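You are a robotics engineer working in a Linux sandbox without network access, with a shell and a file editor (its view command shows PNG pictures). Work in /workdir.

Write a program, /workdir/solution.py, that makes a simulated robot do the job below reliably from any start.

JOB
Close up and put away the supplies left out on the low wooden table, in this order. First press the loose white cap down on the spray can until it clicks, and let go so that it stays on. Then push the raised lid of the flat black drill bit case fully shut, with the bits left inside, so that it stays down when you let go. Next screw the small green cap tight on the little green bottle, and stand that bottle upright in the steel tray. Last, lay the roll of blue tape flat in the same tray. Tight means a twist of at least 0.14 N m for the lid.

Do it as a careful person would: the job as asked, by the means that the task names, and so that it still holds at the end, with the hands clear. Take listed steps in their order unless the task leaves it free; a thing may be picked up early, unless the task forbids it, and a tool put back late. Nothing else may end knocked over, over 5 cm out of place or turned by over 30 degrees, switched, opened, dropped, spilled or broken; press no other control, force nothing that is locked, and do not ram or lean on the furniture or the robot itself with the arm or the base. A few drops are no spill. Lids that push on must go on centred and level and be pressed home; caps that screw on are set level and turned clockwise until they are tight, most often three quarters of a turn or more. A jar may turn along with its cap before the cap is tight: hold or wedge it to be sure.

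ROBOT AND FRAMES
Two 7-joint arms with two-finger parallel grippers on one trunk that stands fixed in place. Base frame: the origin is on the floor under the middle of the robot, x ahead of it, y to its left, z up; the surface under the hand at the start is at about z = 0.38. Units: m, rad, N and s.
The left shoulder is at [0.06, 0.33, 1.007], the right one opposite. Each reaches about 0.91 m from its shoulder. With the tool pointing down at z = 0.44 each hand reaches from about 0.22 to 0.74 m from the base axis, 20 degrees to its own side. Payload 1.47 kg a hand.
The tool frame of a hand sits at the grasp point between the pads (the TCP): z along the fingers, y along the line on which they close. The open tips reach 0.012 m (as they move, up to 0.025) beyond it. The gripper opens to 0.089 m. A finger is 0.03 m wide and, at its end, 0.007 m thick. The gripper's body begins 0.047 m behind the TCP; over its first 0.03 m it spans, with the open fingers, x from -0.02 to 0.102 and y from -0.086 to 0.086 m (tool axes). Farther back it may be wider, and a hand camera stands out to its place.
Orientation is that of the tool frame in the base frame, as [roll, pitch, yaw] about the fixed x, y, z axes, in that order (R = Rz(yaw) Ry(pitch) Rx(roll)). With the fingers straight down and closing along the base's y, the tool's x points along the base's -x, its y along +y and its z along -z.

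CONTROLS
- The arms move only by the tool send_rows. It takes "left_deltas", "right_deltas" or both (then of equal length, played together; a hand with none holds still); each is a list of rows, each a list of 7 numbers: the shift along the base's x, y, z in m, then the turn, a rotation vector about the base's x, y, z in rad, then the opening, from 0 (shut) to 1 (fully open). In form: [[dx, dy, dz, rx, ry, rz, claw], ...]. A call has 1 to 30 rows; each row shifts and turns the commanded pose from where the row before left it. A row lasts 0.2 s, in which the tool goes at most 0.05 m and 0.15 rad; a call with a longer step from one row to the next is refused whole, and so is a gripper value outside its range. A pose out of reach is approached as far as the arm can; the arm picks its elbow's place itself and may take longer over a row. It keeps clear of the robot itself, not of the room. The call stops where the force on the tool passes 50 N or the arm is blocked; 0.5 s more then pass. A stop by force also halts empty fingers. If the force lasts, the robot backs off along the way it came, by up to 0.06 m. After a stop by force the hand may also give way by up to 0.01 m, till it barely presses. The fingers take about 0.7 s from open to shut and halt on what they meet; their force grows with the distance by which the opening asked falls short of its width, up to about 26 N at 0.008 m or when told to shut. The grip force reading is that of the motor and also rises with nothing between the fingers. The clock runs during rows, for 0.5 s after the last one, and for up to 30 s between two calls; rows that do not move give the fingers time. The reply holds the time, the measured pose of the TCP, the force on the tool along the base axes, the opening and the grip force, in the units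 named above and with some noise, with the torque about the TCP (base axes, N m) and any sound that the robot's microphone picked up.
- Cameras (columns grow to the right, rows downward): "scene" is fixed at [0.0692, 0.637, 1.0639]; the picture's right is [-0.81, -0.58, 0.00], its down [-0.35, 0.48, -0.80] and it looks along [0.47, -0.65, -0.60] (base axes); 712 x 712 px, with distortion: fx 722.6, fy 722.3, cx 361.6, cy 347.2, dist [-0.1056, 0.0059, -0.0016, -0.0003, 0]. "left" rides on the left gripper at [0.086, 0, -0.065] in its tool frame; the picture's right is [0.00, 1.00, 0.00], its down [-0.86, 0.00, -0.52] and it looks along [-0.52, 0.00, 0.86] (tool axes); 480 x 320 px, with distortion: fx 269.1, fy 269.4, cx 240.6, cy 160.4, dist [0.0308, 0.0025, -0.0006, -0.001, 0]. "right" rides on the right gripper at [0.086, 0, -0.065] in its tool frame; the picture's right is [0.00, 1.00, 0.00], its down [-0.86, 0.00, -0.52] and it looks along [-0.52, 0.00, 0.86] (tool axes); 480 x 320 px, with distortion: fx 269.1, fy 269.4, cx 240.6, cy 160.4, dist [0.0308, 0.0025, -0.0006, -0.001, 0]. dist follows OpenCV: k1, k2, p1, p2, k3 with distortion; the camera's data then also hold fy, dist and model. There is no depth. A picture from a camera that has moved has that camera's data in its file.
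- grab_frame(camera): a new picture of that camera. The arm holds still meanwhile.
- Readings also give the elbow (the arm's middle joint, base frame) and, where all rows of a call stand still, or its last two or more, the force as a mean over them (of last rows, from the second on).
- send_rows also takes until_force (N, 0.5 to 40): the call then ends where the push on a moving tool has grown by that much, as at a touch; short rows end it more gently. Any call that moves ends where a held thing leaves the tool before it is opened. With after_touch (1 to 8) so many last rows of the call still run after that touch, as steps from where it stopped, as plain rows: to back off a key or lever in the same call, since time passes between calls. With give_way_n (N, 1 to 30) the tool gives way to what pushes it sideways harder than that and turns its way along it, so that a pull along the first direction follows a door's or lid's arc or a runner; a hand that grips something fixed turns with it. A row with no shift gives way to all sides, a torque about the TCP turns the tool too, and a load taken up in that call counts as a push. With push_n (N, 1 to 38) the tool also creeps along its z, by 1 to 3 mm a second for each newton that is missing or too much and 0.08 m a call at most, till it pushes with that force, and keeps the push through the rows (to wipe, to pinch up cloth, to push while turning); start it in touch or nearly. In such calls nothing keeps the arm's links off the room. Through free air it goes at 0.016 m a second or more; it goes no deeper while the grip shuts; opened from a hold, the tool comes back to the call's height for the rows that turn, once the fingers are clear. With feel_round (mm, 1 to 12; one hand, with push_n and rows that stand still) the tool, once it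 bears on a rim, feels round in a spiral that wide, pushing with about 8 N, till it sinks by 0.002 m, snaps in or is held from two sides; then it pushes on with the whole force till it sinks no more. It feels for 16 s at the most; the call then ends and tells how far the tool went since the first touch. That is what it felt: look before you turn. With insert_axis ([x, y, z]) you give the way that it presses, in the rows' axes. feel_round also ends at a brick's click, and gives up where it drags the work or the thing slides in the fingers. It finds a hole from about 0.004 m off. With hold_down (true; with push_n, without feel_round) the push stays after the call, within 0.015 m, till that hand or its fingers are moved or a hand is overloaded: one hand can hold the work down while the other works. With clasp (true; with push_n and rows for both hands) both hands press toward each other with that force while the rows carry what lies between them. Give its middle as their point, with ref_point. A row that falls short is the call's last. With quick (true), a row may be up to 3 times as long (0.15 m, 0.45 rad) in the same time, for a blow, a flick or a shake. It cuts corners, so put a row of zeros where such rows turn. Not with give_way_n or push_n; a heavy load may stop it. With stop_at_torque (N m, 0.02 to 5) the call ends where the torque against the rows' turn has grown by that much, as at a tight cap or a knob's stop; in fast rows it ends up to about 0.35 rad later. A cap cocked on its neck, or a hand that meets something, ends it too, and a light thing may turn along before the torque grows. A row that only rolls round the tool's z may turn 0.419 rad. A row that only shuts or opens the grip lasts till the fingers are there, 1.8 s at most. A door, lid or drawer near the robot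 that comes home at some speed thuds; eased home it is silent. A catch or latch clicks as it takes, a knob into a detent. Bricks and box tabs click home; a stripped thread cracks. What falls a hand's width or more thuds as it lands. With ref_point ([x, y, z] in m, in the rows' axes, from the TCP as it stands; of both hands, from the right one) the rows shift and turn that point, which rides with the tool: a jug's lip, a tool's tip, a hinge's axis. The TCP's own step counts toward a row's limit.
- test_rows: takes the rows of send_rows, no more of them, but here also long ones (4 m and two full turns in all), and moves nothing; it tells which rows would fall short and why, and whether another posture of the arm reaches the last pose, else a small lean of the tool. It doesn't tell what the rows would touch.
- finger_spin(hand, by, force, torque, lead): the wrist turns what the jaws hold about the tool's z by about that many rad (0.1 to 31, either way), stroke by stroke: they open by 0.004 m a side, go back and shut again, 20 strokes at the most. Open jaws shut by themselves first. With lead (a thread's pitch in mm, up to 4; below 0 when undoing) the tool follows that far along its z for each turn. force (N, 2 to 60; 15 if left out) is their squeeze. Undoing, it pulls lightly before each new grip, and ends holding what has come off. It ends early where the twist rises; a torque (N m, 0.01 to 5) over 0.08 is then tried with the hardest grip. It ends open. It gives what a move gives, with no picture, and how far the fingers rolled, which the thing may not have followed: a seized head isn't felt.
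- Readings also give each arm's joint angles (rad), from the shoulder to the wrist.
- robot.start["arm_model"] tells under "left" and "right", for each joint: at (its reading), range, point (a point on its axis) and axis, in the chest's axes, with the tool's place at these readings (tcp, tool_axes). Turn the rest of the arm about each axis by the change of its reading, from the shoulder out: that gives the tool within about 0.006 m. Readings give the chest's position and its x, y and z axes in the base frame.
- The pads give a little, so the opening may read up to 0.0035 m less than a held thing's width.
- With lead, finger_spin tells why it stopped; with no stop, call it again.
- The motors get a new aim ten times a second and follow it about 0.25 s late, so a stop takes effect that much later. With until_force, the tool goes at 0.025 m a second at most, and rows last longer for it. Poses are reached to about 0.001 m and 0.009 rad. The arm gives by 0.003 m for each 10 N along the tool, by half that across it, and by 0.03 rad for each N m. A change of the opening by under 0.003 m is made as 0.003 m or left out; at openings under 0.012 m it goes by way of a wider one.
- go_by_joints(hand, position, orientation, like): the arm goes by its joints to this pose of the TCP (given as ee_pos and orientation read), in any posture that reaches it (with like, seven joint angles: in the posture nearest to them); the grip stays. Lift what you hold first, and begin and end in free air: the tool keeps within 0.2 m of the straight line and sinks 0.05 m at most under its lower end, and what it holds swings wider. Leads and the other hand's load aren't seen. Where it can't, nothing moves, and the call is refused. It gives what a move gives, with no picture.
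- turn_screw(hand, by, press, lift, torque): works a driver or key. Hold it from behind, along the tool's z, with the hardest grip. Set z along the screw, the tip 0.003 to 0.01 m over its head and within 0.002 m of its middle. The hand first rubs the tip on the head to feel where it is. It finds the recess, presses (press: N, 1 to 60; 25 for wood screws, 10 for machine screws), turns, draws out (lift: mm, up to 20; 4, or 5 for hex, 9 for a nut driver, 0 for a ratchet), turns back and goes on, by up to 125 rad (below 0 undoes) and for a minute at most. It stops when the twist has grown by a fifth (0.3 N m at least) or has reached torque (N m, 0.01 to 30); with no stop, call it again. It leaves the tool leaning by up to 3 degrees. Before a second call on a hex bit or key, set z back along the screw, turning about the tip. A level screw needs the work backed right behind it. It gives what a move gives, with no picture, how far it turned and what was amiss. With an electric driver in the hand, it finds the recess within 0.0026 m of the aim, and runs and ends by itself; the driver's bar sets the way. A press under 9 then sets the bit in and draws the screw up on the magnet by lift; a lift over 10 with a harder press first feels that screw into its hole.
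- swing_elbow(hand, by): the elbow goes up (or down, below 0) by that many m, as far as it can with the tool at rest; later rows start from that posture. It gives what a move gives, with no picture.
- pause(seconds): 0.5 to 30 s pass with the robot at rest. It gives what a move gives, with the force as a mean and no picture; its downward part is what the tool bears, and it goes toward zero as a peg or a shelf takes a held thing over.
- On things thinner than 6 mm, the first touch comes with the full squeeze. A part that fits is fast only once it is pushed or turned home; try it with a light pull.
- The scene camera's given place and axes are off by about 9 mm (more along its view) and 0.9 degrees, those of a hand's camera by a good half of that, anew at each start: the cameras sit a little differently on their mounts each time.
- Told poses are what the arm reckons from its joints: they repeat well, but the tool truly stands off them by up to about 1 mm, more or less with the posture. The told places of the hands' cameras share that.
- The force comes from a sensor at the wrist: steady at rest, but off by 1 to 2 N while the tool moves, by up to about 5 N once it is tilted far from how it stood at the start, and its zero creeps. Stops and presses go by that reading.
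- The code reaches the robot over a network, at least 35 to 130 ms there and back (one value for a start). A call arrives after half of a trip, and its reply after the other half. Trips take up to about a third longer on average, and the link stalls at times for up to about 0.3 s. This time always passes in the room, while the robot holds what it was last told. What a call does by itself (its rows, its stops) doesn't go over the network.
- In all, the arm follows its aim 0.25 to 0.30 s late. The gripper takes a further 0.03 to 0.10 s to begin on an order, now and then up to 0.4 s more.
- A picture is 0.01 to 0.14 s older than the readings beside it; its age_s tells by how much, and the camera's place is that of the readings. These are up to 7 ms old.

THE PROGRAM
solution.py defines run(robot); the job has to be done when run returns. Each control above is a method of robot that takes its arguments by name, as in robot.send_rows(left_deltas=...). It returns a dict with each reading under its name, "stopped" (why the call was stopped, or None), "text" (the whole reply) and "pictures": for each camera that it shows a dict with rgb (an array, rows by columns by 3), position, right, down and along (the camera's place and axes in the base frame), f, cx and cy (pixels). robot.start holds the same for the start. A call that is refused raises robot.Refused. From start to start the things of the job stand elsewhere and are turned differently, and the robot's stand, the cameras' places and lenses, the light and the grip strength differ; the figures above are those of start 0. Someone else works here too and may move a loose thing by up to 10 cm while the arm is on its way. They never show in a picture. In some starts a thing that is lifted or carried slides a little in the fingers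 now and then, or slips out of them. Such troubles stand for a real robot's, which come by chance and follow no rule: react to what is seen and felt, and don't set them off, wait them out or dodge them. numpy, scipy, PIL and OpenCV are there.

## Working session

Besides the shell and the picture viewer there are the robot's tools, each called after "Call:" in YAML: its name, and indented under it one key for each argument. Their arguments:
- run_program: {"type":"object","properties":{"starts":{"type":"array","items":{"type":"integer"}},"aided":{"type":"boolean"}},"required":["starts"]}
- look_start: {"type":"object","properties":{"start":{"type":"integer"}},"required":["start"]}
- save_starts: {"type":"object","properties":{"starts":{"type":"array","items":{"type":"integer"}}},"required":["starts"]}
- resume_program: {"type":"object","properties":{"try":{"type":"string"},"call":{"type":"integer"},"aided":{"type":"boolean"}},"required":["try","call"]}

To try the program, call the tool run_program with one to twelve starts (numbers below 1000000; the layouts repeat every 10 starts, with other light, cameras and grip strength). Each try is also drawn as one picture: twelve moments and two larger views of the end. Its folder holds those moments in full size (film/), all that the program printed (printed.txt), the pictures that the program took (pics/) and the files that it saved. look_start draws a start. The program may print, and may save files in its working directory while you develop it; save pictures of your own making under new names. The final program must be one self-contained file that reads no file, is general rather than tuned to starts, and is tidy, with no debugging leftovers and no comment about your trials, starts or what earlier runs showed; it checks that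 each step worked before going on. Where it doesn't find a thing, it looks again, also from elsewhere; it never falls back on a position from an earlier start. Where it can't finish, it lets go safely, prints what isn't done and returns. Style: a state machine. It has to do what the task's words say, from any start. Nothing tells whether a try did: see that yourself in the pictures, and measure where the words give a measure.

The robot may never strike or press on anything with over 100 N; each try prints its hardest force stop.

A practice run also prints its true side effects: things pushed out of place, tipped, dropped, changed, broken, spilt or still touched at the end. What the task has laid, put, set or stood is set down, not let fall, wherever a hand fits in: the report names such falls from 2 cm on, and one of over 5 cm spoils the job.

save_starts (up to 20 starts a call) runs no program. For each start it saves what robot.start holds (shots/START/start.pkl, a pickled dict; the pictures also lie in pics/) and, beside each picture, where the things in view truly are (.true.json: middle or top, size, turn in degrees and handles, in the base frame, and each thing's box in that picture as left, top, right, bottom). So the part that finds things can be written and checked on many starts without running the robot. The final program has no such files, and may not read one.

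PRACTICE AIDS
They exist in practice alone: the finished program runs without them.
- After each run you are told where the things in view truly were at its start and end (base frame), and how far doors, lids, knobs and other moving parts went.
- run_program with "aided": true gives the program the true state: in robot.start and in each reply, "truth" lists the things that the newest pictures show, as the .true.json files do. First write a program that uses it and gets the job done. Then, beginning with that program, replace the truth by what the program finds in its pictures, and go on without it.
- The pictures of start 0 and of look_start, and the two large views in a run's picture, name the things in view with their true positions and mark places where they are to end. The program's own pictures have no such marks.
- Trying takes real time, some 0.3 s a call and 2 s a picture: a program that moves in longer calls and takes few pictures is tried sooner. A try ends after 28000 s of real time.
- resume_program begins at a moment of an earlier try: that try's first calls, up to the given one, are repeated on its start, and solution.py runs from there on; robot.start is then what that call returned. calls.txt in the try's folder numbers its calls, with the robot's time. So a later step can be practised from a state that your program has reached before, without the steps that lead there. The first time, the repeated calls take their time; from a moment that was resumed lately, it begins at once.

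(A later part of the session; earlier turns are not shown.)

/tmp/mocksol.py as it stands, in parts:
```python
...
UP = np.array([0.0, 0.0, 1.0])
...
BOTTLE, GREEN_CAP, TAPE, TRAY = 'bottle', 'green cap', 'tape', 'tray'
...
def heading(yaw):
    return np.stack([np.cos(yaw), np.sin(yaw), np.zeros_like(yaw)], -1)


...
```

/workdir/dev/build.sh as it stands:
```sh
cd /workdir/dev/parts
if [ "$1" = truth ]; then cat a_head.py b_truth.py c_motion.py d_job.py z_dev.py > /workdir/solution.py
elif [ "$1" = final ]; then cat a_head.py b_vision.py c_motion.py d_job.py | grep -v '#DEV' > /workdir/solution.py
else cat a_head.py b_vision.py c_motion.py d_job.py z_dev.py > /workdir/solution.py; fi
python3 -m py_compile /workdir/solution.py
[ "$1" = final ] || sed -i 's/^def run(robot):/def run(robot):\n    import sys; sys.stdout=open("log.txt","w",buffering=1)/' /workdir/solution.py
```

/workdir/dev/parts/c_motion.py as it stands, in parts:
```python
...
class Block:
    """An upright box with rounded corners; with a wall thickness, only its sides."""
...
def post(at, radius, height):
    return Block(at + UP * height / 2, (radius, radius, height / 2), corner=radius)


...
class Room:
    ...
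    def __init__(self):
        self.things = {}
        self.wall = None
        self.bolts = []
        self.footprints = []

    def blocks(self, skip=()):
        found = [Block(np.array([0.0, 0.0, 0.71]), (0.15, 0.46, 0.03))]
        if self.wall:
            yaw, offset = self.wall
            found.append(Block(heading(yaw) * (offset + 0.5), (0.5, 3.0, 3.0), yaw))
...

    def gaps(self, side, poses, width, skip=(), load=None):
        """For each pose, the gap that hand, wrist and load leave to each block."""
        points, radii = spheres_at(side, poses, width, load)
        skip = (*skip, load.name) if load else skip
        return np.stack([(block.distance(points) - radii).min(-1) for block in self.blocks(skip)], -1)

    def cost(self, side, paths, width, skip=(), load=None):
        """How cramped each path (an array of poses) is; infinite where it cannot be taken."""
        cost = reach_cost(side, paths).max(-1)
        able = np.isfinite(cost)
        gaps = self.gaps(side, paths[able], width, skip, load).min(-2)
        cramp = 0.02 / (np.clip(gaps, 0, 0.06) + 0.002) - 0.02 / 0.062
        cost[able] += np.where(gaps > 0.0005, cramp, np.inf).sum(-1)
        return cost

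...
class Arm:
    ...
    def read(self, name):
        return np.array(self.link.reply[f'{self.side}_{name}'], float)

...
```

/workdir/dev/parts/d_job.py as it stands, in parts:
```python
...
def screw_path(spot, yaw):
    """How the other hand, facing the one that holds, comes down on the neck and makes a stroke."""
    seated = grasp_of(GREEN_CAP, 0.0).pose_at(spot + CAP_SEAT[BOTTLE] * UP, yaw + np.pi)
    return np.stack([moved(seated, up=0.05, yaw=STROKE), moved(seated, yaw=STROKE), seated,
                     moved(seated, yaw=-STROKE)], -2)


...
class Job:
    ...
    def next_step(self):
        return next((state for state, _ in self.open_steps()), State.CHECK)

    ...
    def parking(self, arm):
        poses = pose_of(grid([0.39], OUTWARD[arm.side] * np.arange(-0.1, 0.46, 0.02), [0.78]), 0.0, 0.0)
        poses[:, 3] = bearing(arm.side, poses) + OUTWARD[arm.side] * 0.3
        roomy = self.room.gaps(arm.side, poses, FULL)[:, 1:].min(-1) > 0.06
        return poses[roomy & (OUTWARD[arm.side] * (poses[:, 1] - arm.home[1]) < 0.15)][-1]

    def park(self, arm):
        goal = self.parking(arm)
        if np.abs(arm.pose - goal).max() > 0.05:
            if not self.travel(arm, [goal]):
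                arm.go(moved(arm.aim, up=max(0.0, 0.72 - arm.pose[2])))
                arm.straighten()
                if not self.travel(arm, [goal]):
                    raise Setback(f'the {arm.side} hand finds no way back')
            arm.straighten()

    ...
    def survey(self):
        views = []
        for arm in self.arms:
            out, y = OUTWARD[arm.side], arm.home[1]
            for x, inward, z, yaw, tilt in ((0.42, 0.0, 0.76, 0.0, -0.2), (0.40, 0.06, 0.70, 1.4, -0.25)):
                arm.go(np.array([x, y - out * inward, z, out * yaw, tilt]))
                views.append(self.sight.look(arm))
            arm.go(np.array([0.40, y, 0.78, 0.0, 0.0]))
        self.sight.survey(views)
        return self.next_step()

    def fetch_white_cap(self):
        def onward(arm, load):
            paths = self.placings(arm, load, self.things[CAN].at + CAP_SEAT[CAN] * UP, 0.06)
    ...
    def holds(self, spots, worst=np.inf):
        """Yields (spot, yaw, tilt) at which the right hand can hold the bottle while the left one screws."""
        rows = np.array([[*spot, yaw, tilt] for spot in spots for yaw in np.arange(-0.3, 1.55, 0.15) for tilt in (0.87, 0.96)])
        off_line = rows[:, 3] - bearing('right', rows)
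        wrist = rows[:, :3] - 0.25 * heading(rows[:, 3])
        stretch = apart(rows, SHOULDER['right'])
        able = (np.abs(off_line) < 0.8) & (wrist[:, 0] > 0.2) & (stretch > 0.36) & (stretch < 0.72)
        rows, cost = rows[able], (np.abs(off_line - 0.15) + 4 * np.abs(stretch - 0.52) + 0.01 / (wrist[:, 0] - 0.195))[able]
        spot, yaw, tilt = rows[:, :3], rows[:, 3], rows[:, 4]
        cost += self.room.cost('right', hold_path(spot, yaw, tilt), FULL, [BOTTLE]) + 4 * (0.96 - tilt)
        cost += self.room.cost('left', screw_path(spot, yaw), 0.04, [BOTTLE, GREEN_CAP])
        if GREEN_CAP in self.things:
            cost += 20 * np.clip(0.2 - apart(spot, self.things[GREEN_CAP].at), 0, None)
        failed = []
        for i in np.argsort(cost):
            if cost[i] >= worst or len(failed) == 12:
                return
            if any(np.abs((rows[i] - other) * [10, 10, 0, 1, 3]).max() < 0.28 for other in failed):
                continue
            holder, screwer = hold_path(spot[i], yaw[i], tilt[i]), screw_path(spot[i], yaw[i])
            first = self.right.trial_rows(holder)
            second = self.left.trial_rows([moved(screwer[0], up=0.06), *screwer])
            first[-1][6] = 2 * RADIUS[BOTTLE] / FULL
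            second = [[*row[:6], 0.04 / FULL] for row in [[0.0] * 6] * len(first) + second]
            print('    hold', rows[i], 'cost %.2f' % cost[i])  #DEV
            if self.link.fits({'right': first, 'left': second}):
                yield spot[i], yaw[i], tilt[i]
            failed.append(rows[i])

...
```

```bash
cd /workdir/dev; cat mock.py; cat parts/z_dev.py; cat log.sh; cat ds.py geo.py mont.py; cat /tmp/mock3.txt | head -80
```

```text
"""kinematic mock for planner tests"""
import numpy as np, pickle, sys, io, contextlib, copy, time, importlib.util, os
from scipy.spatial.transform import Rotation as Rot
sys.path.insert(0,'/workdir/dev')
src=''.join(open('/workdir/dev/parts/'+f).read() for f in('a_head.py','b_truth.py','c_motion.py','d_job.py','z_dev.py')).replace("pickle.dump(self.shots, open('shots.pkl', 'wb'))","pass")
open('/tmp/mocksol.py','w').write(src) if __name__=='__main__' else None
sys.path.insert(0,'/tmp'); import mocksol as S
from ds import load
A=-0.579; n=np.array([np.cos(A),np.sin(A)]); t=np.array([-n[1],n[0]])
LAY=[load(k) for k in range(10)]
LAY=[(T,{s['cam']:s['pose'] for s in Sh if s['tag']=='start'}) for Sh,T in LAY]
SIZE={'spray can':(.033,.179),'wcap':(.033,.051),'empty oil bottle':(.022,.128),'gcap':(.014,.016),'insulating tape':(.031,.019)}
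class Refused(Exception): pass
def layout(seed):
    rng=np.random.default_rng(seed); T,poses=copy.deepcopy(LAY[seed%10])
    if seed<10: return T,poses
    piv=np.array(T['drill bit case lid']['pivot'][:2]); wall=0.614+(piv-[0.538,0.06])@n
    def put(nm,s,d): T[nm]['centre'][:2]=list(n*(wall-d)+t*(piv@t+s))
    def ok():
        r=S.Room(); sg=S.Sight.__new__(S.Sight); sg.room=r; sg.T={}; sg.first=False; sg.note(list(T.values())); sg.survey([])
        for nm in (S.CAN,S.WHITE_CAP,S.BOTTLE,S.GREEN_CAP,S.TAPE):
            p=r.things[nm].at
            if r.free_radius(p[None],[nm])[0]<S.RADIUS[nm]+0.015: return False
            if not(0.055<wall-p[:2]@n<0.40 and (p[:2]-piv)@t<0.23): return False
        tr=r.things[S.TRAY]; pts=tr.at+S.grid([-.08,-.04,0,.04,.08],[-.055,0,.055],[0])@S.turned(tr.yaw).T
        return r.free_radius(pts,[S.TRAY]).min()>-0.012 and min(b.distance(pts+[0,0,.01]).min() for b in S.blocks_of(r.things[S.CASE]))>0.01 and 0.1<wall-tr.at[:2]@n<0.40
    T0=copy.deepcopy(T)
    while True:
        T.update(copy.deepcopy(T0))
        if seed%20<10:
            put('spray can',rng.uniform(-.43,-.03),rng.uniform(.06,.21)); put('empty oil bottle',rng.uniform(.03,.23),rng.uniform(.06,.17))
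            put('insulating tape',rng.uniform(-.08,.06),rng.uniform(.29,.39)); put('parts tray',rng.uniform(-.23,-.1),rng.uniform(.19,.39)); T['parts tray']['yaw']=rng.uniform(-180,180)
        else:
            nm=rng.choice(list(SIZE)+['parts tray']); a=rng.uniform(0,6.28); T[nm]['centre'][:2]=list(np.array(T[nm]['centre'][:2])+rng.uniform(.04,.1)*np.array([np.cos(a),np.sin(a)]))
        with contextlib.redirect_stdout(io.StringIO()):
            if ok(): return T,poses
class Mock:
    Refused=Refused
    def __init__(s,seed):
        s.T,poses=layout(seed); s.cmd={h:[np.array(poses[h][0]),poses[h][1]] for h in('left','right')}; s.open={h:.0888 for h in s.cmd}; s.held={h:None for h in s.cmd}; s.t=0; s.calls=0
        s.thread=0; s.twist=0; s.F={h:0 for h in s.cmd}; s.pen={h:0 for h in s.cmd}; s.snapped=False
        s.start=s.reply(); s.start['truth']=s.truth(); s.start['pictures']={}
    def truth(s): return copy.deepcopy(list(s.T.values()))
    def reply(s,text='',stopped=None):
        r=dict(text=text,stopped=stopped,time=round(s.t,1))
        for h,(p,R) in s.cmd.items():
            r.update({h+'_ee_pos':(p+[0,0,s.pen[h]]).round(4).tolist(),h+'_orientation':Rot.from_matrix(R).as_euler('xyz').round(3).tolist(),h+'_contact_force':[0,0,s.pen[h]*1700],h+'_torque':[0,0,s.twist],h+'_opening':s.open[h],h+'_joint angles':[0]*7})
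        return r
    def grab_frame(s,camera): return dict(pictures={camera:None},truth=s.truth())
    def test_rows(s,**k): return dict(text='ok')
    def foot(s,nm): return np.array([*s.T[nm]['centre'][:2],s.T[nm]['foot_top_z'][0]])
    def setfoot(s,nm,f):
        H=SIZE[nm][1]; s.T[nm]['centre']=[f[0],f[1],f[2]+H/2]; s.T[nm]['foot_top_z']=[f[2],f[2]+H]
    def support(s,nm,f):
        if nm=='wcap' and S.apart(f,s.foot('spray can'))<.01: return .527
        if nm=='gcap' and S.apart(f,s.foot('empty oil bottle'))<.01: return .498
        return .384 if S.apart(f,s.T['parts tray']['centre'])<.06 else .38
    def send_rows(s,until_force=None,stop_at_torque=None,push_n=None,feel_round=None,**k):
        (key,rows),=k.items(); h=key[:-7]; s.calls+=1; s.t+=.5; text=''
        for r in rows:
            assert np.linalg.norm(r[:3])<=.05 and np.linalg.norm(r[3:6])<=.15 and 0<=r[6]<=1,r
            s.t+=.2; p,R=s.cmd[h]; p=p+r[:3]; R=Rot.from_rotvec(r[3:6]).as_matrix()@R; s.cmd[h]=[p,R]; w=r[6]*.0888
            if s.held[h] and w>s.open[h]: s.held[h]=None; s.twist=0
            if not s.held[h]:
                s.open[h]=w
                if w==0:
                    for nm,(rad,H) in SIZE.items():
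                        f=s.foot(nm); tip=p+.018*R[:,2]
                        if S.apart(tip,f)<.012 and f[2]<tip[2]<f[2]+H:
                            s.held[h]=(nm,(f-p)@R); s.open[h]=.022 if nm=='empty oil bottle' and tip[2]-f[2]>.1 else 2*rad
                            if nm=='empty oil bottle' and tip[2]-f[2]>.1 and s.thread>0: s.open[h]=.028
                            if nm=='empty oil bottle' or nm=='gcap' and s.thread>0 and s.held['right']: 
                                if s.thread>0 and h=='left' and s.held['right']: continue
                            if nm=='gcap' and s.thread>0 and not s.held['right']: s.held[h]=('empty oil bottle',(s.foot('empty oil bottle')-p)@R)
                    if s.held['right'] and h=='left' and S.apart(p,s.foot('gcap'))<.005 and s.foot('gcap')[2]>.49: s.held[h]=('gcap',(s.foot('gcap')-p)@R); s.open[h]=.028
            pen=0
            if s.held[h]:
                nm,off=s.held[h]; f=p+R@off; z=s.support(nm,f); pen=max(0,z-f[2]); f[2]+=pen
                if nm=='gcap' and z>.49 and f[2]<.5 and r[5]<-.02:
                    s.thread-=r[5]; s.twist=max(0,(s.thread-4.1)*.4); pen=0
                    if stop_at_torque and s.twist>stop_at_torque: return s.reply('stopped','torque')
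                if nm=='empty oil bottle' and s.thread>0: s.setfoot('gcap',f+[0,0,.116])
                s.setfoot(nm,f)
                if nm=='wcap' and z>.5 and pen>.007 and not s.snapped: s.snapped=True; text='heard: snap'
            elif w==0 and S.apart(p,s.T['drill bit case']['centre'])<.065:
                low=p[2]+.0243*R[2,2]-.015*abs(R[2,0]); pen=max(0,.4055-low)
                if pen: s.T['drill bit case lid']['now']=0
            s.pen[h]=pen
            if pen and until_force: s.cmd[h][0]=p+[0,0,pen]; s.pen[h]=0; return s.reply('stopped',"row's line")
        return s.reply(text)
def one(seed):
    o=io.StringIO(); t0=time.process_time()
    with contextlib.redirect_stdout(o):
        m=Mock(seed)
        try: S.run(m)
        except BaseException:
            import traceback; print(traceback.format_exc())
    txt=o.getvalue(); open(f'/tmp/mock{seed}.txt','w').write(txt)
    L=txt.split('\n'); costs=[l.split('cost')[1].split()[0] for l in L if ' cost ' in l]
    return f"{seed} {'DONE' if 'job is done' in txt else 'FAIL'} t={m.t:.0f} calls={m.calls} cpu={time.process_time()-t0:.0f} {' '.join(costs)} "+' | '.join(l.strip() for l in L if 'setback' in l)[:200]+(txt[-500:] if 'Traceback' in txt else '')
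if __name__=='__main__':
    from multiprocessing import Pool
    with Pool(2) as p:
        for r in p.imap(one,range(int(sys.argv[1]),int(sys.argv[2]))): print(r,flush=True)


STD=('time','left_ee','left_ori','left_con','left_tor','left_ope','left_fin','left_joint ','left_elb','right_ee','right_ori','right_con','right_tor','right_ope','right_fin','right_joint ','right_elb','chest','left joints','right joints')
np.set_printoptions(precision=4, suppress=True, linewidth=200)
def trace(link, control, a):
    l = link.reply; h = a.get('hand') or ('left' if 'left_deltas' in a else 'right')
    extra = [x[:150] for x in l['text'].split('\n') if not x.startswith(STD + ('stops so', 'left_mean', 'right_mean'))]
    R = Rotation.from_euler('xyz', l[h+'_orientation']).as_matrix()
    print('   ', h[0], l['time'], l[h+'_ee_pos'], 'yaw %.2f tilt %.2f' % (np.arctan2(-R[0,1], R[1,1]), np.arccos(-R[2,2])), 'F', l[h+'_contact_force'], 'Tz', l[h+'_torque'][2], 'o', l[h+'_opening'], 'q', np.round(l[h+'_joint angles'], 1).tolist(), *extra)
# usage: log.sh run [from] [to]
sed -e 's/stops so far: [^N]*N//' -e 's/left_mean force: \[[^]]*\] right_mean force: \[[^]]*\]//' -e 's/the force on the tool changed by as much as was asked.*/TOUCH/' -e 's/stopped in row [0-9]* ([a-z]* hand): //' -e 's/, /,/g' -e 's/^ *//' /workdir/runs/$1/log.txt | cut -c1-210 | nl -w1 -s' ' | sed -n "${2:-1},${3:-9999}p"
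import pickle, numpy as np, cv2, sys
sys.path.insert(0,'/workdir/dev')
from mont import mont
np.set_printoptions(precision=4,suppress=True,linewidth=200)
def load(k,run='011'):
    S=pickle.load(open(f'/workdir/runs/{run}_start{k}/shots.pkl','rb'))
    return S[:-1],S[-1]['T']
import numpy as np, cv2
def proj(pic,P):
    P=np.asarray(P,float); d=P-np.array(pic['position'])
    x=d@np.array(pic['right']); y=d@np.array(pic['down']); z=d@np.array(pic['along'])
    x=x/z; y=y/z; k1,k2,p1,p2,k3=pic['dist']; r2=x*x+y*y; g=1+k1*r2+k2*r2*r2+k3*r2**3
    xd=x*g+2*p1*x*y+p2*(r2+2*x*x); yd=y*g+p1*(r2+2*y*y)+2*p2*x*y
    return np.stack([pic['f']*xd+pic['cx'],pic['fy']*yd+pic['cy']],-1)
def rect(pic,o,ex,ey,nx,ny,step):
    i,j=np.meshgrid(np.arange(nx),np.arange(ny))
    P=o+i[...,None]*step*np.array(ex)+j[...,None]*step*np.array(ey)
    uv=proj(pic,P).astype(np.float32)
    return cv2.remap(pic['rgb'][...,::-1].copy(),uv[...,0],uv[...,1],cv2.INTER_LINEAR)
import cv2, numpy as np, sys, glob, os
def mont(ims, cols=3, out='/workdir/pics/m0.png', labels=None):
    h=max(i.shape[0] for i in ims); w=max(i.shape[1] for i in ims)
    rows=(len(ims)+cols-1)//cols
    M=np.zeros((rows*h,cols*w,3),np.uint8)
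    for k,i in enumerate(ims):
        if i.ndim==2: i=cv2.cvtColor(i,cv2.COLOR_GRAY2BGR)
        y,x=k//cols*h,k%cols*w
        M[y:y+i.shape[0],x:x+i.shape[1]]=i
        if labels: cv2.putText(M,str(labels[k]),(x+3,y+14),0,0.45,(0,255,255),1)
    cv2.imwrite(out,M)
if __name__=='__main__':
    cols=int(sys.argv[1]); fs=sys.argv[2:]
    mont([cv2.imread(f) for f in fs],cols,labels=[os.path.basename(f)[:-4] for f in fs])
survey
    l 0.9 [0.42, 0.1887, 0.76] yaw 0.00 tilt 0.20 F [0, 0, 0] Tz 0 o 0.0888 q [0, 0, 0, 0, 0, 0, 0] 
    l 4.0 [0.4, 0.1287, 0.7] yaw 1.40 tilt 0.25 F [0, 0, 0] Tz 0 o 0.0888 q [0, 0, 0, 0, 0, 0, 0] 
    l 7.1 [0.4, 0.1887, 0.78] yaw 0.00 tilt 0.00 F [0, 0, 0] Tz 0 o 0.0888 q [0, 0, 0, 0, 0, 0, 0] 
    r 8.0 [0.42, -0.1623, 0.76] yaw -0.00 tilt 0.20 F [0, 0, 0] Tz 0 o 0.0888 q [0, 0, 0, 0, 0, 0, 0] 
    r 11.1 [0.4, -0.1023, 0.7] yaw -1.40 tilt 0.25 F [0, 0, 0] Tz 0 o 0.0888 q [0, 0, 0, 0, 0, 0, 0] 
    r 14.2 [0.4, -0.1623, 0.78] yaw -0.00 tilt 0.00 F [0, 0, 0] Tz 0 o 0.0888 q [0, 0, 0, 0, 0, 0, 0] 
fetch white cap
    r 15.1 [0.39, -0.24, 0.78] yaw -0.03 tilt 0.00 F [0, 0, 0] Tz 0 o 0.0888 q [0, 0, 0, 0, 0, 0, 0] 
    try white cap left cost 0.76 [ 0.28  -0.07   0.418  0.15   0.   ]
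    try white cap left cost 0.97 [ 0.28  -0.07   0.418  0.6    0.   ]
    l 16.4 [0.39, 0.32, 0.78] yaw 0.27 tilt 0.00 F [0, 0, 0] Tz 0 o 0.0888 q [0, 0, 0, 0, 0, 0, 0] 
    try white cap right cost 0.99 [ 0.28  -0.07   0.418  0.15   0.   ]
    try white cap left cost 1.01 [ 0.28  -0.07   0.418 -0.3    0.   ]
    try white cap left cost 1.01 [ 0.28  -0.07   0.418  3.15   0.15 ]
    l 21.7 [0.2885, -0.04, 0.6508] yaw 2.93 tilt 0.14 F [0, 0, 0] Tz 0 o 0.0888 q [0, 0, 0, 0, 0, 0, 0] 
    l 22.6 [0.28, -0.07, 0.64] yaw -3.13 tilt 0.15 F [0, 0, 0] Tz 0 o 0.0888 q [0, 0, 0, 0, 0, 0, 0] 
    l 23.9 [0.28, -0.07, 0.488] yaw -3.13 tilt 0.15 F [0, 0, 0] Tz 0 o 0.0888 q [0, 0, 0, 0, 0, 0, 0] 
    l 27.4 [0.28, -0.07, 0.418] yaw -3.13 tilt 0.15 F [0, 0, 0] Tz 0 o 0.0888 q [0, 0, 0, 0, 0, 0, 0] 
    l 28.1 [0.28, -0.07, 0.418] yaw -3.13 tilt 0.15 F [0, 0, 0] Tz 0 o 0.066 q [0, 0, 0, 0, 0, 0, 0] 
    l 29.0 [0.28, -0.07, 0.443] yaw -3.13 tilt 0.15 F [0, 0, 0] Tz 0 o 0.066 q [0, 0, 0, 0, 0, 0, 0] 
fit white cap
    in hand white cap change [-0.  0. -0.] tilt 0
    try spray can left cost 0.46 [ 0.337 -0.251  0.565  3.9    0.15 ]
    try spray can left cost 0.47 [ 0.337 -0.251  0.565  4.35   0.15 ]
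    try spray can left cost 0.47 [ 0.337 -0.251  0.565  3.45   0.15 ]
    try spray can left cost 0.51 [ 0.337 -0.251  0.565  4.8    0.15 ]
    try spray can left cost 0.73 [ 0.337 -0.251  0.565  0.45   0.15 ]
    try spray can left cost 0.75 [ 0.337 -0.251  0.565 -0.3    0.15 ]
    try spray can left cost 0.78 [ 0.337 -0.251  0.565 -0.75   0.15 ]
    try spray can left cost 0.79 [ 0.337 -0.251  0.565  0.9    0.15 ]
    try spray can left cost 0.83 [ 0.337 -0.251  0.565  3.     0.15 ]
    try spray can left cost 0.89 [ 0.337 -0.251  0.565 -1.2    0.15 ]
  setback: no clear way to the spray can
recover
    in hand white cap change [-0.  0. -0.] tilt 0
    try place for the white cap left cost 0.49 [0.36  0.069 0.418 2.55  0.15 ]
    l 29.7 [0.28, -0.07, 0.463] yaw -3.13 tilt 0.15 F [0, 0, 0] Tz 0 o 0.066 q [0, 0, 0, 0, 0, 0, 0] 
    l 31.4 [0.34, 0.06, 0.463] yaw 2.63 tilt 0.15 F [0, 0, 0] Tz 0 o 0.066 q [0, 0, 0, 0, 0, 0, 0] 
    l 32.1 [0.36, 0.069, 0.463] yaw 2.55 tilt 0.15 F [0, 0, 0] Tz 0 o 0.066 q [0, 0, 0, 0, 0, 0, 0] 
    l 32.8 [0.36, 0.069, 0.448] yaw 2.55 tilt 0.15 F [0, 0, 0] Tz 0 o 0.066 q [0, 0, 0, 0, 0, 0, 0] 
    truth white cap [np.float64(0.36000004410743713), np.float64(0.06899994611740112), np.float64(0.43550000000000016)] tilt 0
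    in hand white cap change [ 0.  0. -0.] tilt 0
    l 34.7 [0.36, 0.069, 0.418] yaw 2.55 tilt 0.15 F [0, 0, 0] Tz 0 o 0.066 q [0, 0, 0, 0, 0, 0, 0] stopped
    l 35.4 [0.36, 0.069, 0.418] yaw 2.55 tilt 0.15 F [0, 0, 0] Tz 0 o 0.078 q [0, 0, 0, 0, 0, 0, 0] 
    l 36.3 [0.36, 0.069, 0.488] yaw 2.55 tilt 0.15 F [0, 0, 0] Tz 0 o 0.078 q [0, 0, 0, 0, 0, 0, 0] 
    l 37.0 [0.36, 0.069, 0.488] yaw 2.55 tilt 0.15 F [0, 0, 0] Tz 0 o 0.0888 q [0, 0, 0, 0, 0, 0, 0] 
    l 37.7 [0.36, 0.069, 0.488] yaw 2.55 tilt 0.15 F [0, 0, 0] Tz 0 o 0.0888 q [0, 0, 0, 0, 0, 0, 0] 
    l 39.0 [0.36, 0.069, 0.64] yaw 2.55 tilt 0.15 F [0, 0, 0] Tz 0 o 0.0888 q [0, 0, 0, 0, 0, 0, 0] 
    l 43.5 [0.39, 0.32, 0.7801] yaw 0.27 tilt 0.00 F [0, 0, 0] Tz 0 o 0.0888 q [0, 0, 0, 0, 0, 0, 0] 
    l 44.2 [0.39, 0.32, 0.7801] yaw 0.27 tilt 0.00 F [0, 0, 0] Tz 0 o 0.0888 q [0, 0, 0, 0, 0, 0, 0] 
    r 44.9 [0.39, -0.24, 0.78] yaw -0.03 tilt 0.00 F [0, 0, 0] Tz 0 o 0.0888 q [0, 0, 0, 0, 0, 0, 0] 
survey
    l 46.2 [0.42, 0.1887, 0.7601] yaw 0.00 tilt 0.20 F [0, 0, 0] Tz 0 o 0.0888 q [0, 0, 0, 0, 0, 0, 0] 
    l 49.3 [0.4, 0.1287, 0.7001] yaw 1.40 tilt 0.25 F [0, 0, 0] Tz 0 o 0.0888 q [0, 0, 0, 0, 0, 0, 0] 
    l 52.4 [0.4, 0.1887, 0.7801] yaw 0.00 tilt 0.00 F [0, 0, 0] Tz 0 o 0.0888 q [0, 0, 0, 0, 0, 0, 0] 
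    r 53.5 [0.42, -0.1623, 0.76] yaw -0.00 tilt 0.20 F [0, 0, 0] Tz 0 o 0.0888 q [0, 0, 0, 0, 0, 0, 0] 
    r 56.6 [0.4, -0.1023, 0.7] yaw -1.40 tilt 0.25 F [0, 0, 0] Tz 0 o 0.0888 q [0, 0, 0, 0, 0, 0, 0] 
    r 59.7 [0.4, -0.1623, 0.78] yaw -0.00 tilt 0.00 F [0, 0, 0] Tz 0 o 0.0888 q [0, 0, 0, 0, 0, 0, 0] 
fetch white cap
    l 61.0 [0.39, 0.32, 0.7801] yaw 0.27 tilt 0.00 F [0, 0, 0] Tz 0 o 0.0888 q [0, 0, 0, 0, 0, 0, 0] 
    try white cap right cost 0.52 [ 0.36   0.069  0.418 -1.05   0.   ]
    r 63.5 [0.36, 0.069, 0.64] yaw -1.05 tilt 0.00 F [0, 0, 0] Tz 0 o 0.0888 q [0, 0, 0, 0, 0, 0, 0] 
    r 64.8 [0.36, 0.069, 0.488] yaw -1.05 tilt 0.00 F [0, 0, 0] Tz 0 o 0.0888 q [0, 0, 0, 0, 0, 0, 0] 
    r 68.3 [0.36, 0.069, 0.418] yaw -1.05 tilt 0.00 F [0, 0, 0] Tz 0 o 0.0888 q [0, 0, 0, 0, 0, 0, 0] 
    r 69.0 [0.36, 0.069, 0.418] yaw -1.05 tilt 0.00 F [0, 0, 0] Tz 0 o 0.066 q [0, 0, 0, 0, 0, 0, 0] 
    r 69.9 [0.36, 0.069, 0.443] yaw -1.05 tilt 0.00 F [0, 0, 0] Tz 0 o 0.066 q [0, 0, 0, 0, 0, 0, 0] 
fit white cap
    in hand white cap change [-0.  0. -0.] tilt 0
    try spray can right cost 0.16 [ 0.337 -0.251  0.565 -1.05   0.   ]
    r 72.0 [0.36, 0.069, 0.623] yaw -1.05 tilt 0.00 F [0, 0, 0] Tz 0 o 0.066 q [0, 0, 0, 0, 0, 0, 0] 
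    r 75.1 [0.337, -0.251, 0.625] yaw -1.05 tilt 0.00 F [0, 0, 0] Tz 0 o 0.066 q [0, 0, 0, 0, 0, 0, 0] 
    truth white cap [np.float64(0.337), np.float64(-0.251), np.float64(0.6125000000000003)] tilt 0
    in hand white cap change [ 0.  0. -0.] tilt 0
    r 75.8 [0.337, -0.251, 0.605] yaw -1.05 tilt 0.00 F [0, 0, 0] Tz 0 o 0.066 q [0, 0, 0, 0, 0, 0, 0] 
    r 78.1 [0.337, -0.251, 0.565] yaw -1.05 tilt 0.00 F [0, 0, 0] Tz 0 o 0.066 q [0, 0, 0, 0, 0, 0, 0] stopped
    r 78.8 [0.337, -0.251, 0.565] yaw -1.05 tilt 0.00 F [0, 0, np.float64(3.400000000000003)] Tz 0 o 0.066 q [0, 0, 0, 0, 0, 0, 0] 
    r 79.5 [0.337, -0.251, 0.565] yaw -1.05 tilt 0.00 F [0, 0, np.float64(6.800000000000006)] Tz 0 o 0.066 q [0, 0, 0, 0, 0, 0, 0] 
    r 80.2 [0.337, -0.251, 0.565] yaw -1.05 tilt 0.00 F [0, 0, np.float64(10.20000000000001)] Tz 0 o 0.066 q [0, 0, 0, 0, 0, 0, 0] 
    r 80.9 [0.337, -0.251, 0.565] yaw -1.05 tilt 0.00 F [0, 0, np.float64(13.600000000000012)] Tz 0 o 0.066 q [0, 0, 0, 0, 0, 0, 0] heard: snap
```

```bash
cd /workdir/dev; python3 - <<'E'
import re
p='parts/c_motion.py'; s=open(p).read()
s=s.replace("""        self.footprints = []

    def blocks(self, skip=()):
        found = [Block(np.array([0.0, 0.0, 0.71]), (0.15, 0.46, 0.03))]
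""","""        self.footprints = []
        self.parking = {}

    def blocks(self, skip=()):
        found = [Block(np.array([0.0, 0.0, 0.71]), (0.15, 0.46, 0.03))]
""")
s=s.replace("""        gaps = self.gaps(side, paths[able], width, skip, load).min(-2)
""","""        parked = [post(pose[:3] - 0.025 * heading(pose[3]) - 0.17 * UP, 0.095, 0.5)
                  for other, pose in self.parking.items() if other not in (side, *skip)]
        gaps = self.gaps(side, paths[able], width, skip, load, parked).min(-2)
""")
s=s.replace("""    def gaps(self, side, poses, width, skip=(), load=None):""","""    def gaps(self, side, poses, width, skip=(), load=None, more=()):""")
s=s.replace("""for block in self.blocks(skip)], -1)""","""for block in [*self.blocks(skip), *more]], -1)""")
open(p,'w').write(s)
p='parts/d_job.py'; s=open(p).read()
s=s.replace("""        goal = self.parking(arm)
""","""        goal = self.room.parking[arm.side]
""")
s=s.replace("""        self.sight.survey(views)
        return self.next_step()

    def fetch_white""","""        self.sight.survey(views)
        self.room.parking = {arm.side: self.parking(arm) for arm in self.arms}
        return self.next_step()

    def fetch_white""")
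s=s.replace("screw_path(spot, yaw), 0.04, [BOTTLE, GREEN_CAP])","screw_path(spot, yaw), 0.04, [BOTTLE, GREEN_CAP, 'right'])")
open(p,'w').write(s)
E
OMP_NUM_THREADS=1 timeout 550 python3 mock.py 0 30
```

```text
0 DONE t=204 calls=134 cpu=5 1.02 0.67 0.56 0.81 1.24 0.89 0.81 0.61 0.00 10.83 10.96 7.65 7.34 
1 DONE t=211 calls=138 cpu=6 1.24 0.71 0.53 1.25 2.21 1.12 1.25 0.66 0.00 10.94 10.69 8.03 7.89 
2 DONE t=197 calls=136 cpu=5 0.63 0.16 0.61 1.34 1.87 1.47 1.34 0.75 0.00 10.78 10.56 7.63 7.40 
3 DONE t=216 calls=141 cpu=9 0.99 1.01 0.31 0.35 1.11 1.13 0.75 1.11 0.69 0.00 11.42 11.34 13.23 12.84 
4 DONE t=199 calls=136 cpu=7 1.72 1.10 0.62 1.17 1.59 1.27 1.17 0.65 0.00 11.37 11.14 8.57 7.88 
5 DONE t=206 calls=136 cpu=7 1.12 0.58 1.89 1.75 1.43 1.37 1.75 0.66 0.00 11.05 10.82 8.45 7.81 
6 DONE t=206 calls=135 cpu=7 1.33 0.33 0.65 2.86 1.59 1.17 2.86 0.65 0.00 11.14 11.07 7.88 7.59 
7 DONE t=206 calls=136 cpu=6 0.98 0.51 0.38 1.32 2.59 1.71 1.32 0.65 0.00 10.72 10.51 8.18 7.55 
8 DONE t=195 calls=135 cpu=5 1.19 0.78 1.28 3.10 2.73 2.05 3.10 1.03 0.00 11.08 10.93 7.87 7.70 
9 DONE t=205 calls=137 cpu=7 1.23 0.78 0.52 1.15 1.33 0.92 1.15 0.67 0.00 10.95 11.01 7.52 7.16 
10 DONE t=204 calls=134 cpu=7 1.27 0.74 0.56 0.82 1.14 0.79 0.82 0.61 0.00 10.83 10.96 7.65 7.34 
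11 DONE t=213 calls=138 cpu=6 1.14 0.31 0.53 2.22 2.10 0.99 2.22 0.70 0.00 10.91 10.72 8.03 7.89 
12 DONE t=197 calls=136 cpu=6 0.63 0.16 0.65 1.34 1.81 1.47 1.34 0.75 0.00 10.78 10.56 7.63 7.40 
13 DONE t=209 calls=136 cpu=5 0.90 0.31 0.35 0.77 1.10 0.71 0.77 0.67 0.00 14.81 14.74 11.95 11.50 
14 DONE t=204 calls=137 cpu=7 1.07 0.38 0.83 2.45 1.32 1.18 2.45 0.71 0.00 11.42 11.13 8.58 7.89 
15 DONE t=216 calls=140 cpu=8 1.14 0.58 1.89 2.70 1.77 1.53 2.70 0.69 0.00 11.37 11.15 7.97 8.11 
16 DONE t=206 calls=135 cpu=7 1.33 0.33 0.65 2.86 1.59 1.17 2.86 0.65 0.00 11.14 11.07 7.88 7.59 
17 DONE t=207 calls=137 cpu=6 0.98 0.51 0.38 1.32 2.59 1.71 1.32 0.65 0.00 10.72 10.51 7.51 7.65 
18 DONE t=191 calls=133 cpu=5 1.76 0.67 1.28 2.33 1.96 1.27 2.33 1.03 0.00 11.19 11.05 7.90 7.75 
19 DONE t=205 calls=137 cpu=7 1.23 0.78 0.52 1.15 1.33 0.92 1.15 0.86 0.00 10.95 11.01 7.52 7.16 
20 DONE t=181 calls=121 cpu=5 1.44 0.53 2.83 3.00 3.00 0.69 0.00 10.95 10.87 7.86 7.62 
21 DONE t=215 calls=138 cpu=7 1.10 0.45 1.96 3.18 1.78 1.38 3.18 0.70 0.00 12.00 11.78 9.55 8.43 
22 DONE t=192 calls=135 cpu=6 0.45 0.18 0.61 1.03 2.02 1.61 1.03 0.78 0.00 11.07 10.91 7.74 7.58 
23 DONE t=202 calls=135 cpu=7 1.00 0.34 0.65 1.73 1.11 0.74 1.73 0.64 0.00 11.42 11.21 8.52 8.05 
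24 DONE t=196 calls=136 cpu=7 1.08 0.27 0.88 2.30 2.41 1.94 2.30 0.71 0.00 11.56 11.25 10.99 8.05 
25 DONE t=187 calls=122 cpu=9 1.68 0.88 1.32 4.68 4.68 0.67 0.00 11.24 10.86 9.18 7.56 9.26 
26 DONE t=198 calls=135 cpu=6 1.56 0.31 0.54 2.27 1.77 1.18 2.27 0.67 0.00 11.45 11.12 8.10 7.88 
27 DONE t=204 calls=135 cpu=6 1.10 0.36 0.41 5.22 1.61 1.04 5.22 0.56 0.00 11.05 10.94 8.07 8.04 
28 DONE t=196 calls=136 cpu=4 1.39 0.69 0.76 2.18 1.63 1.12 2.18 1.03 0.00 13.19 12.99 9.87 9.67 
29 DONE t=210 calls=135 cpu=6 1.08 0.46 0.57 0.96 1.56 1.02 0.96 0.63 0.00 10.83 10.95 8.52 7.51 
```

```bash
cd /workdir/dev; sh build.sh truth
```

```text
(no output)
```

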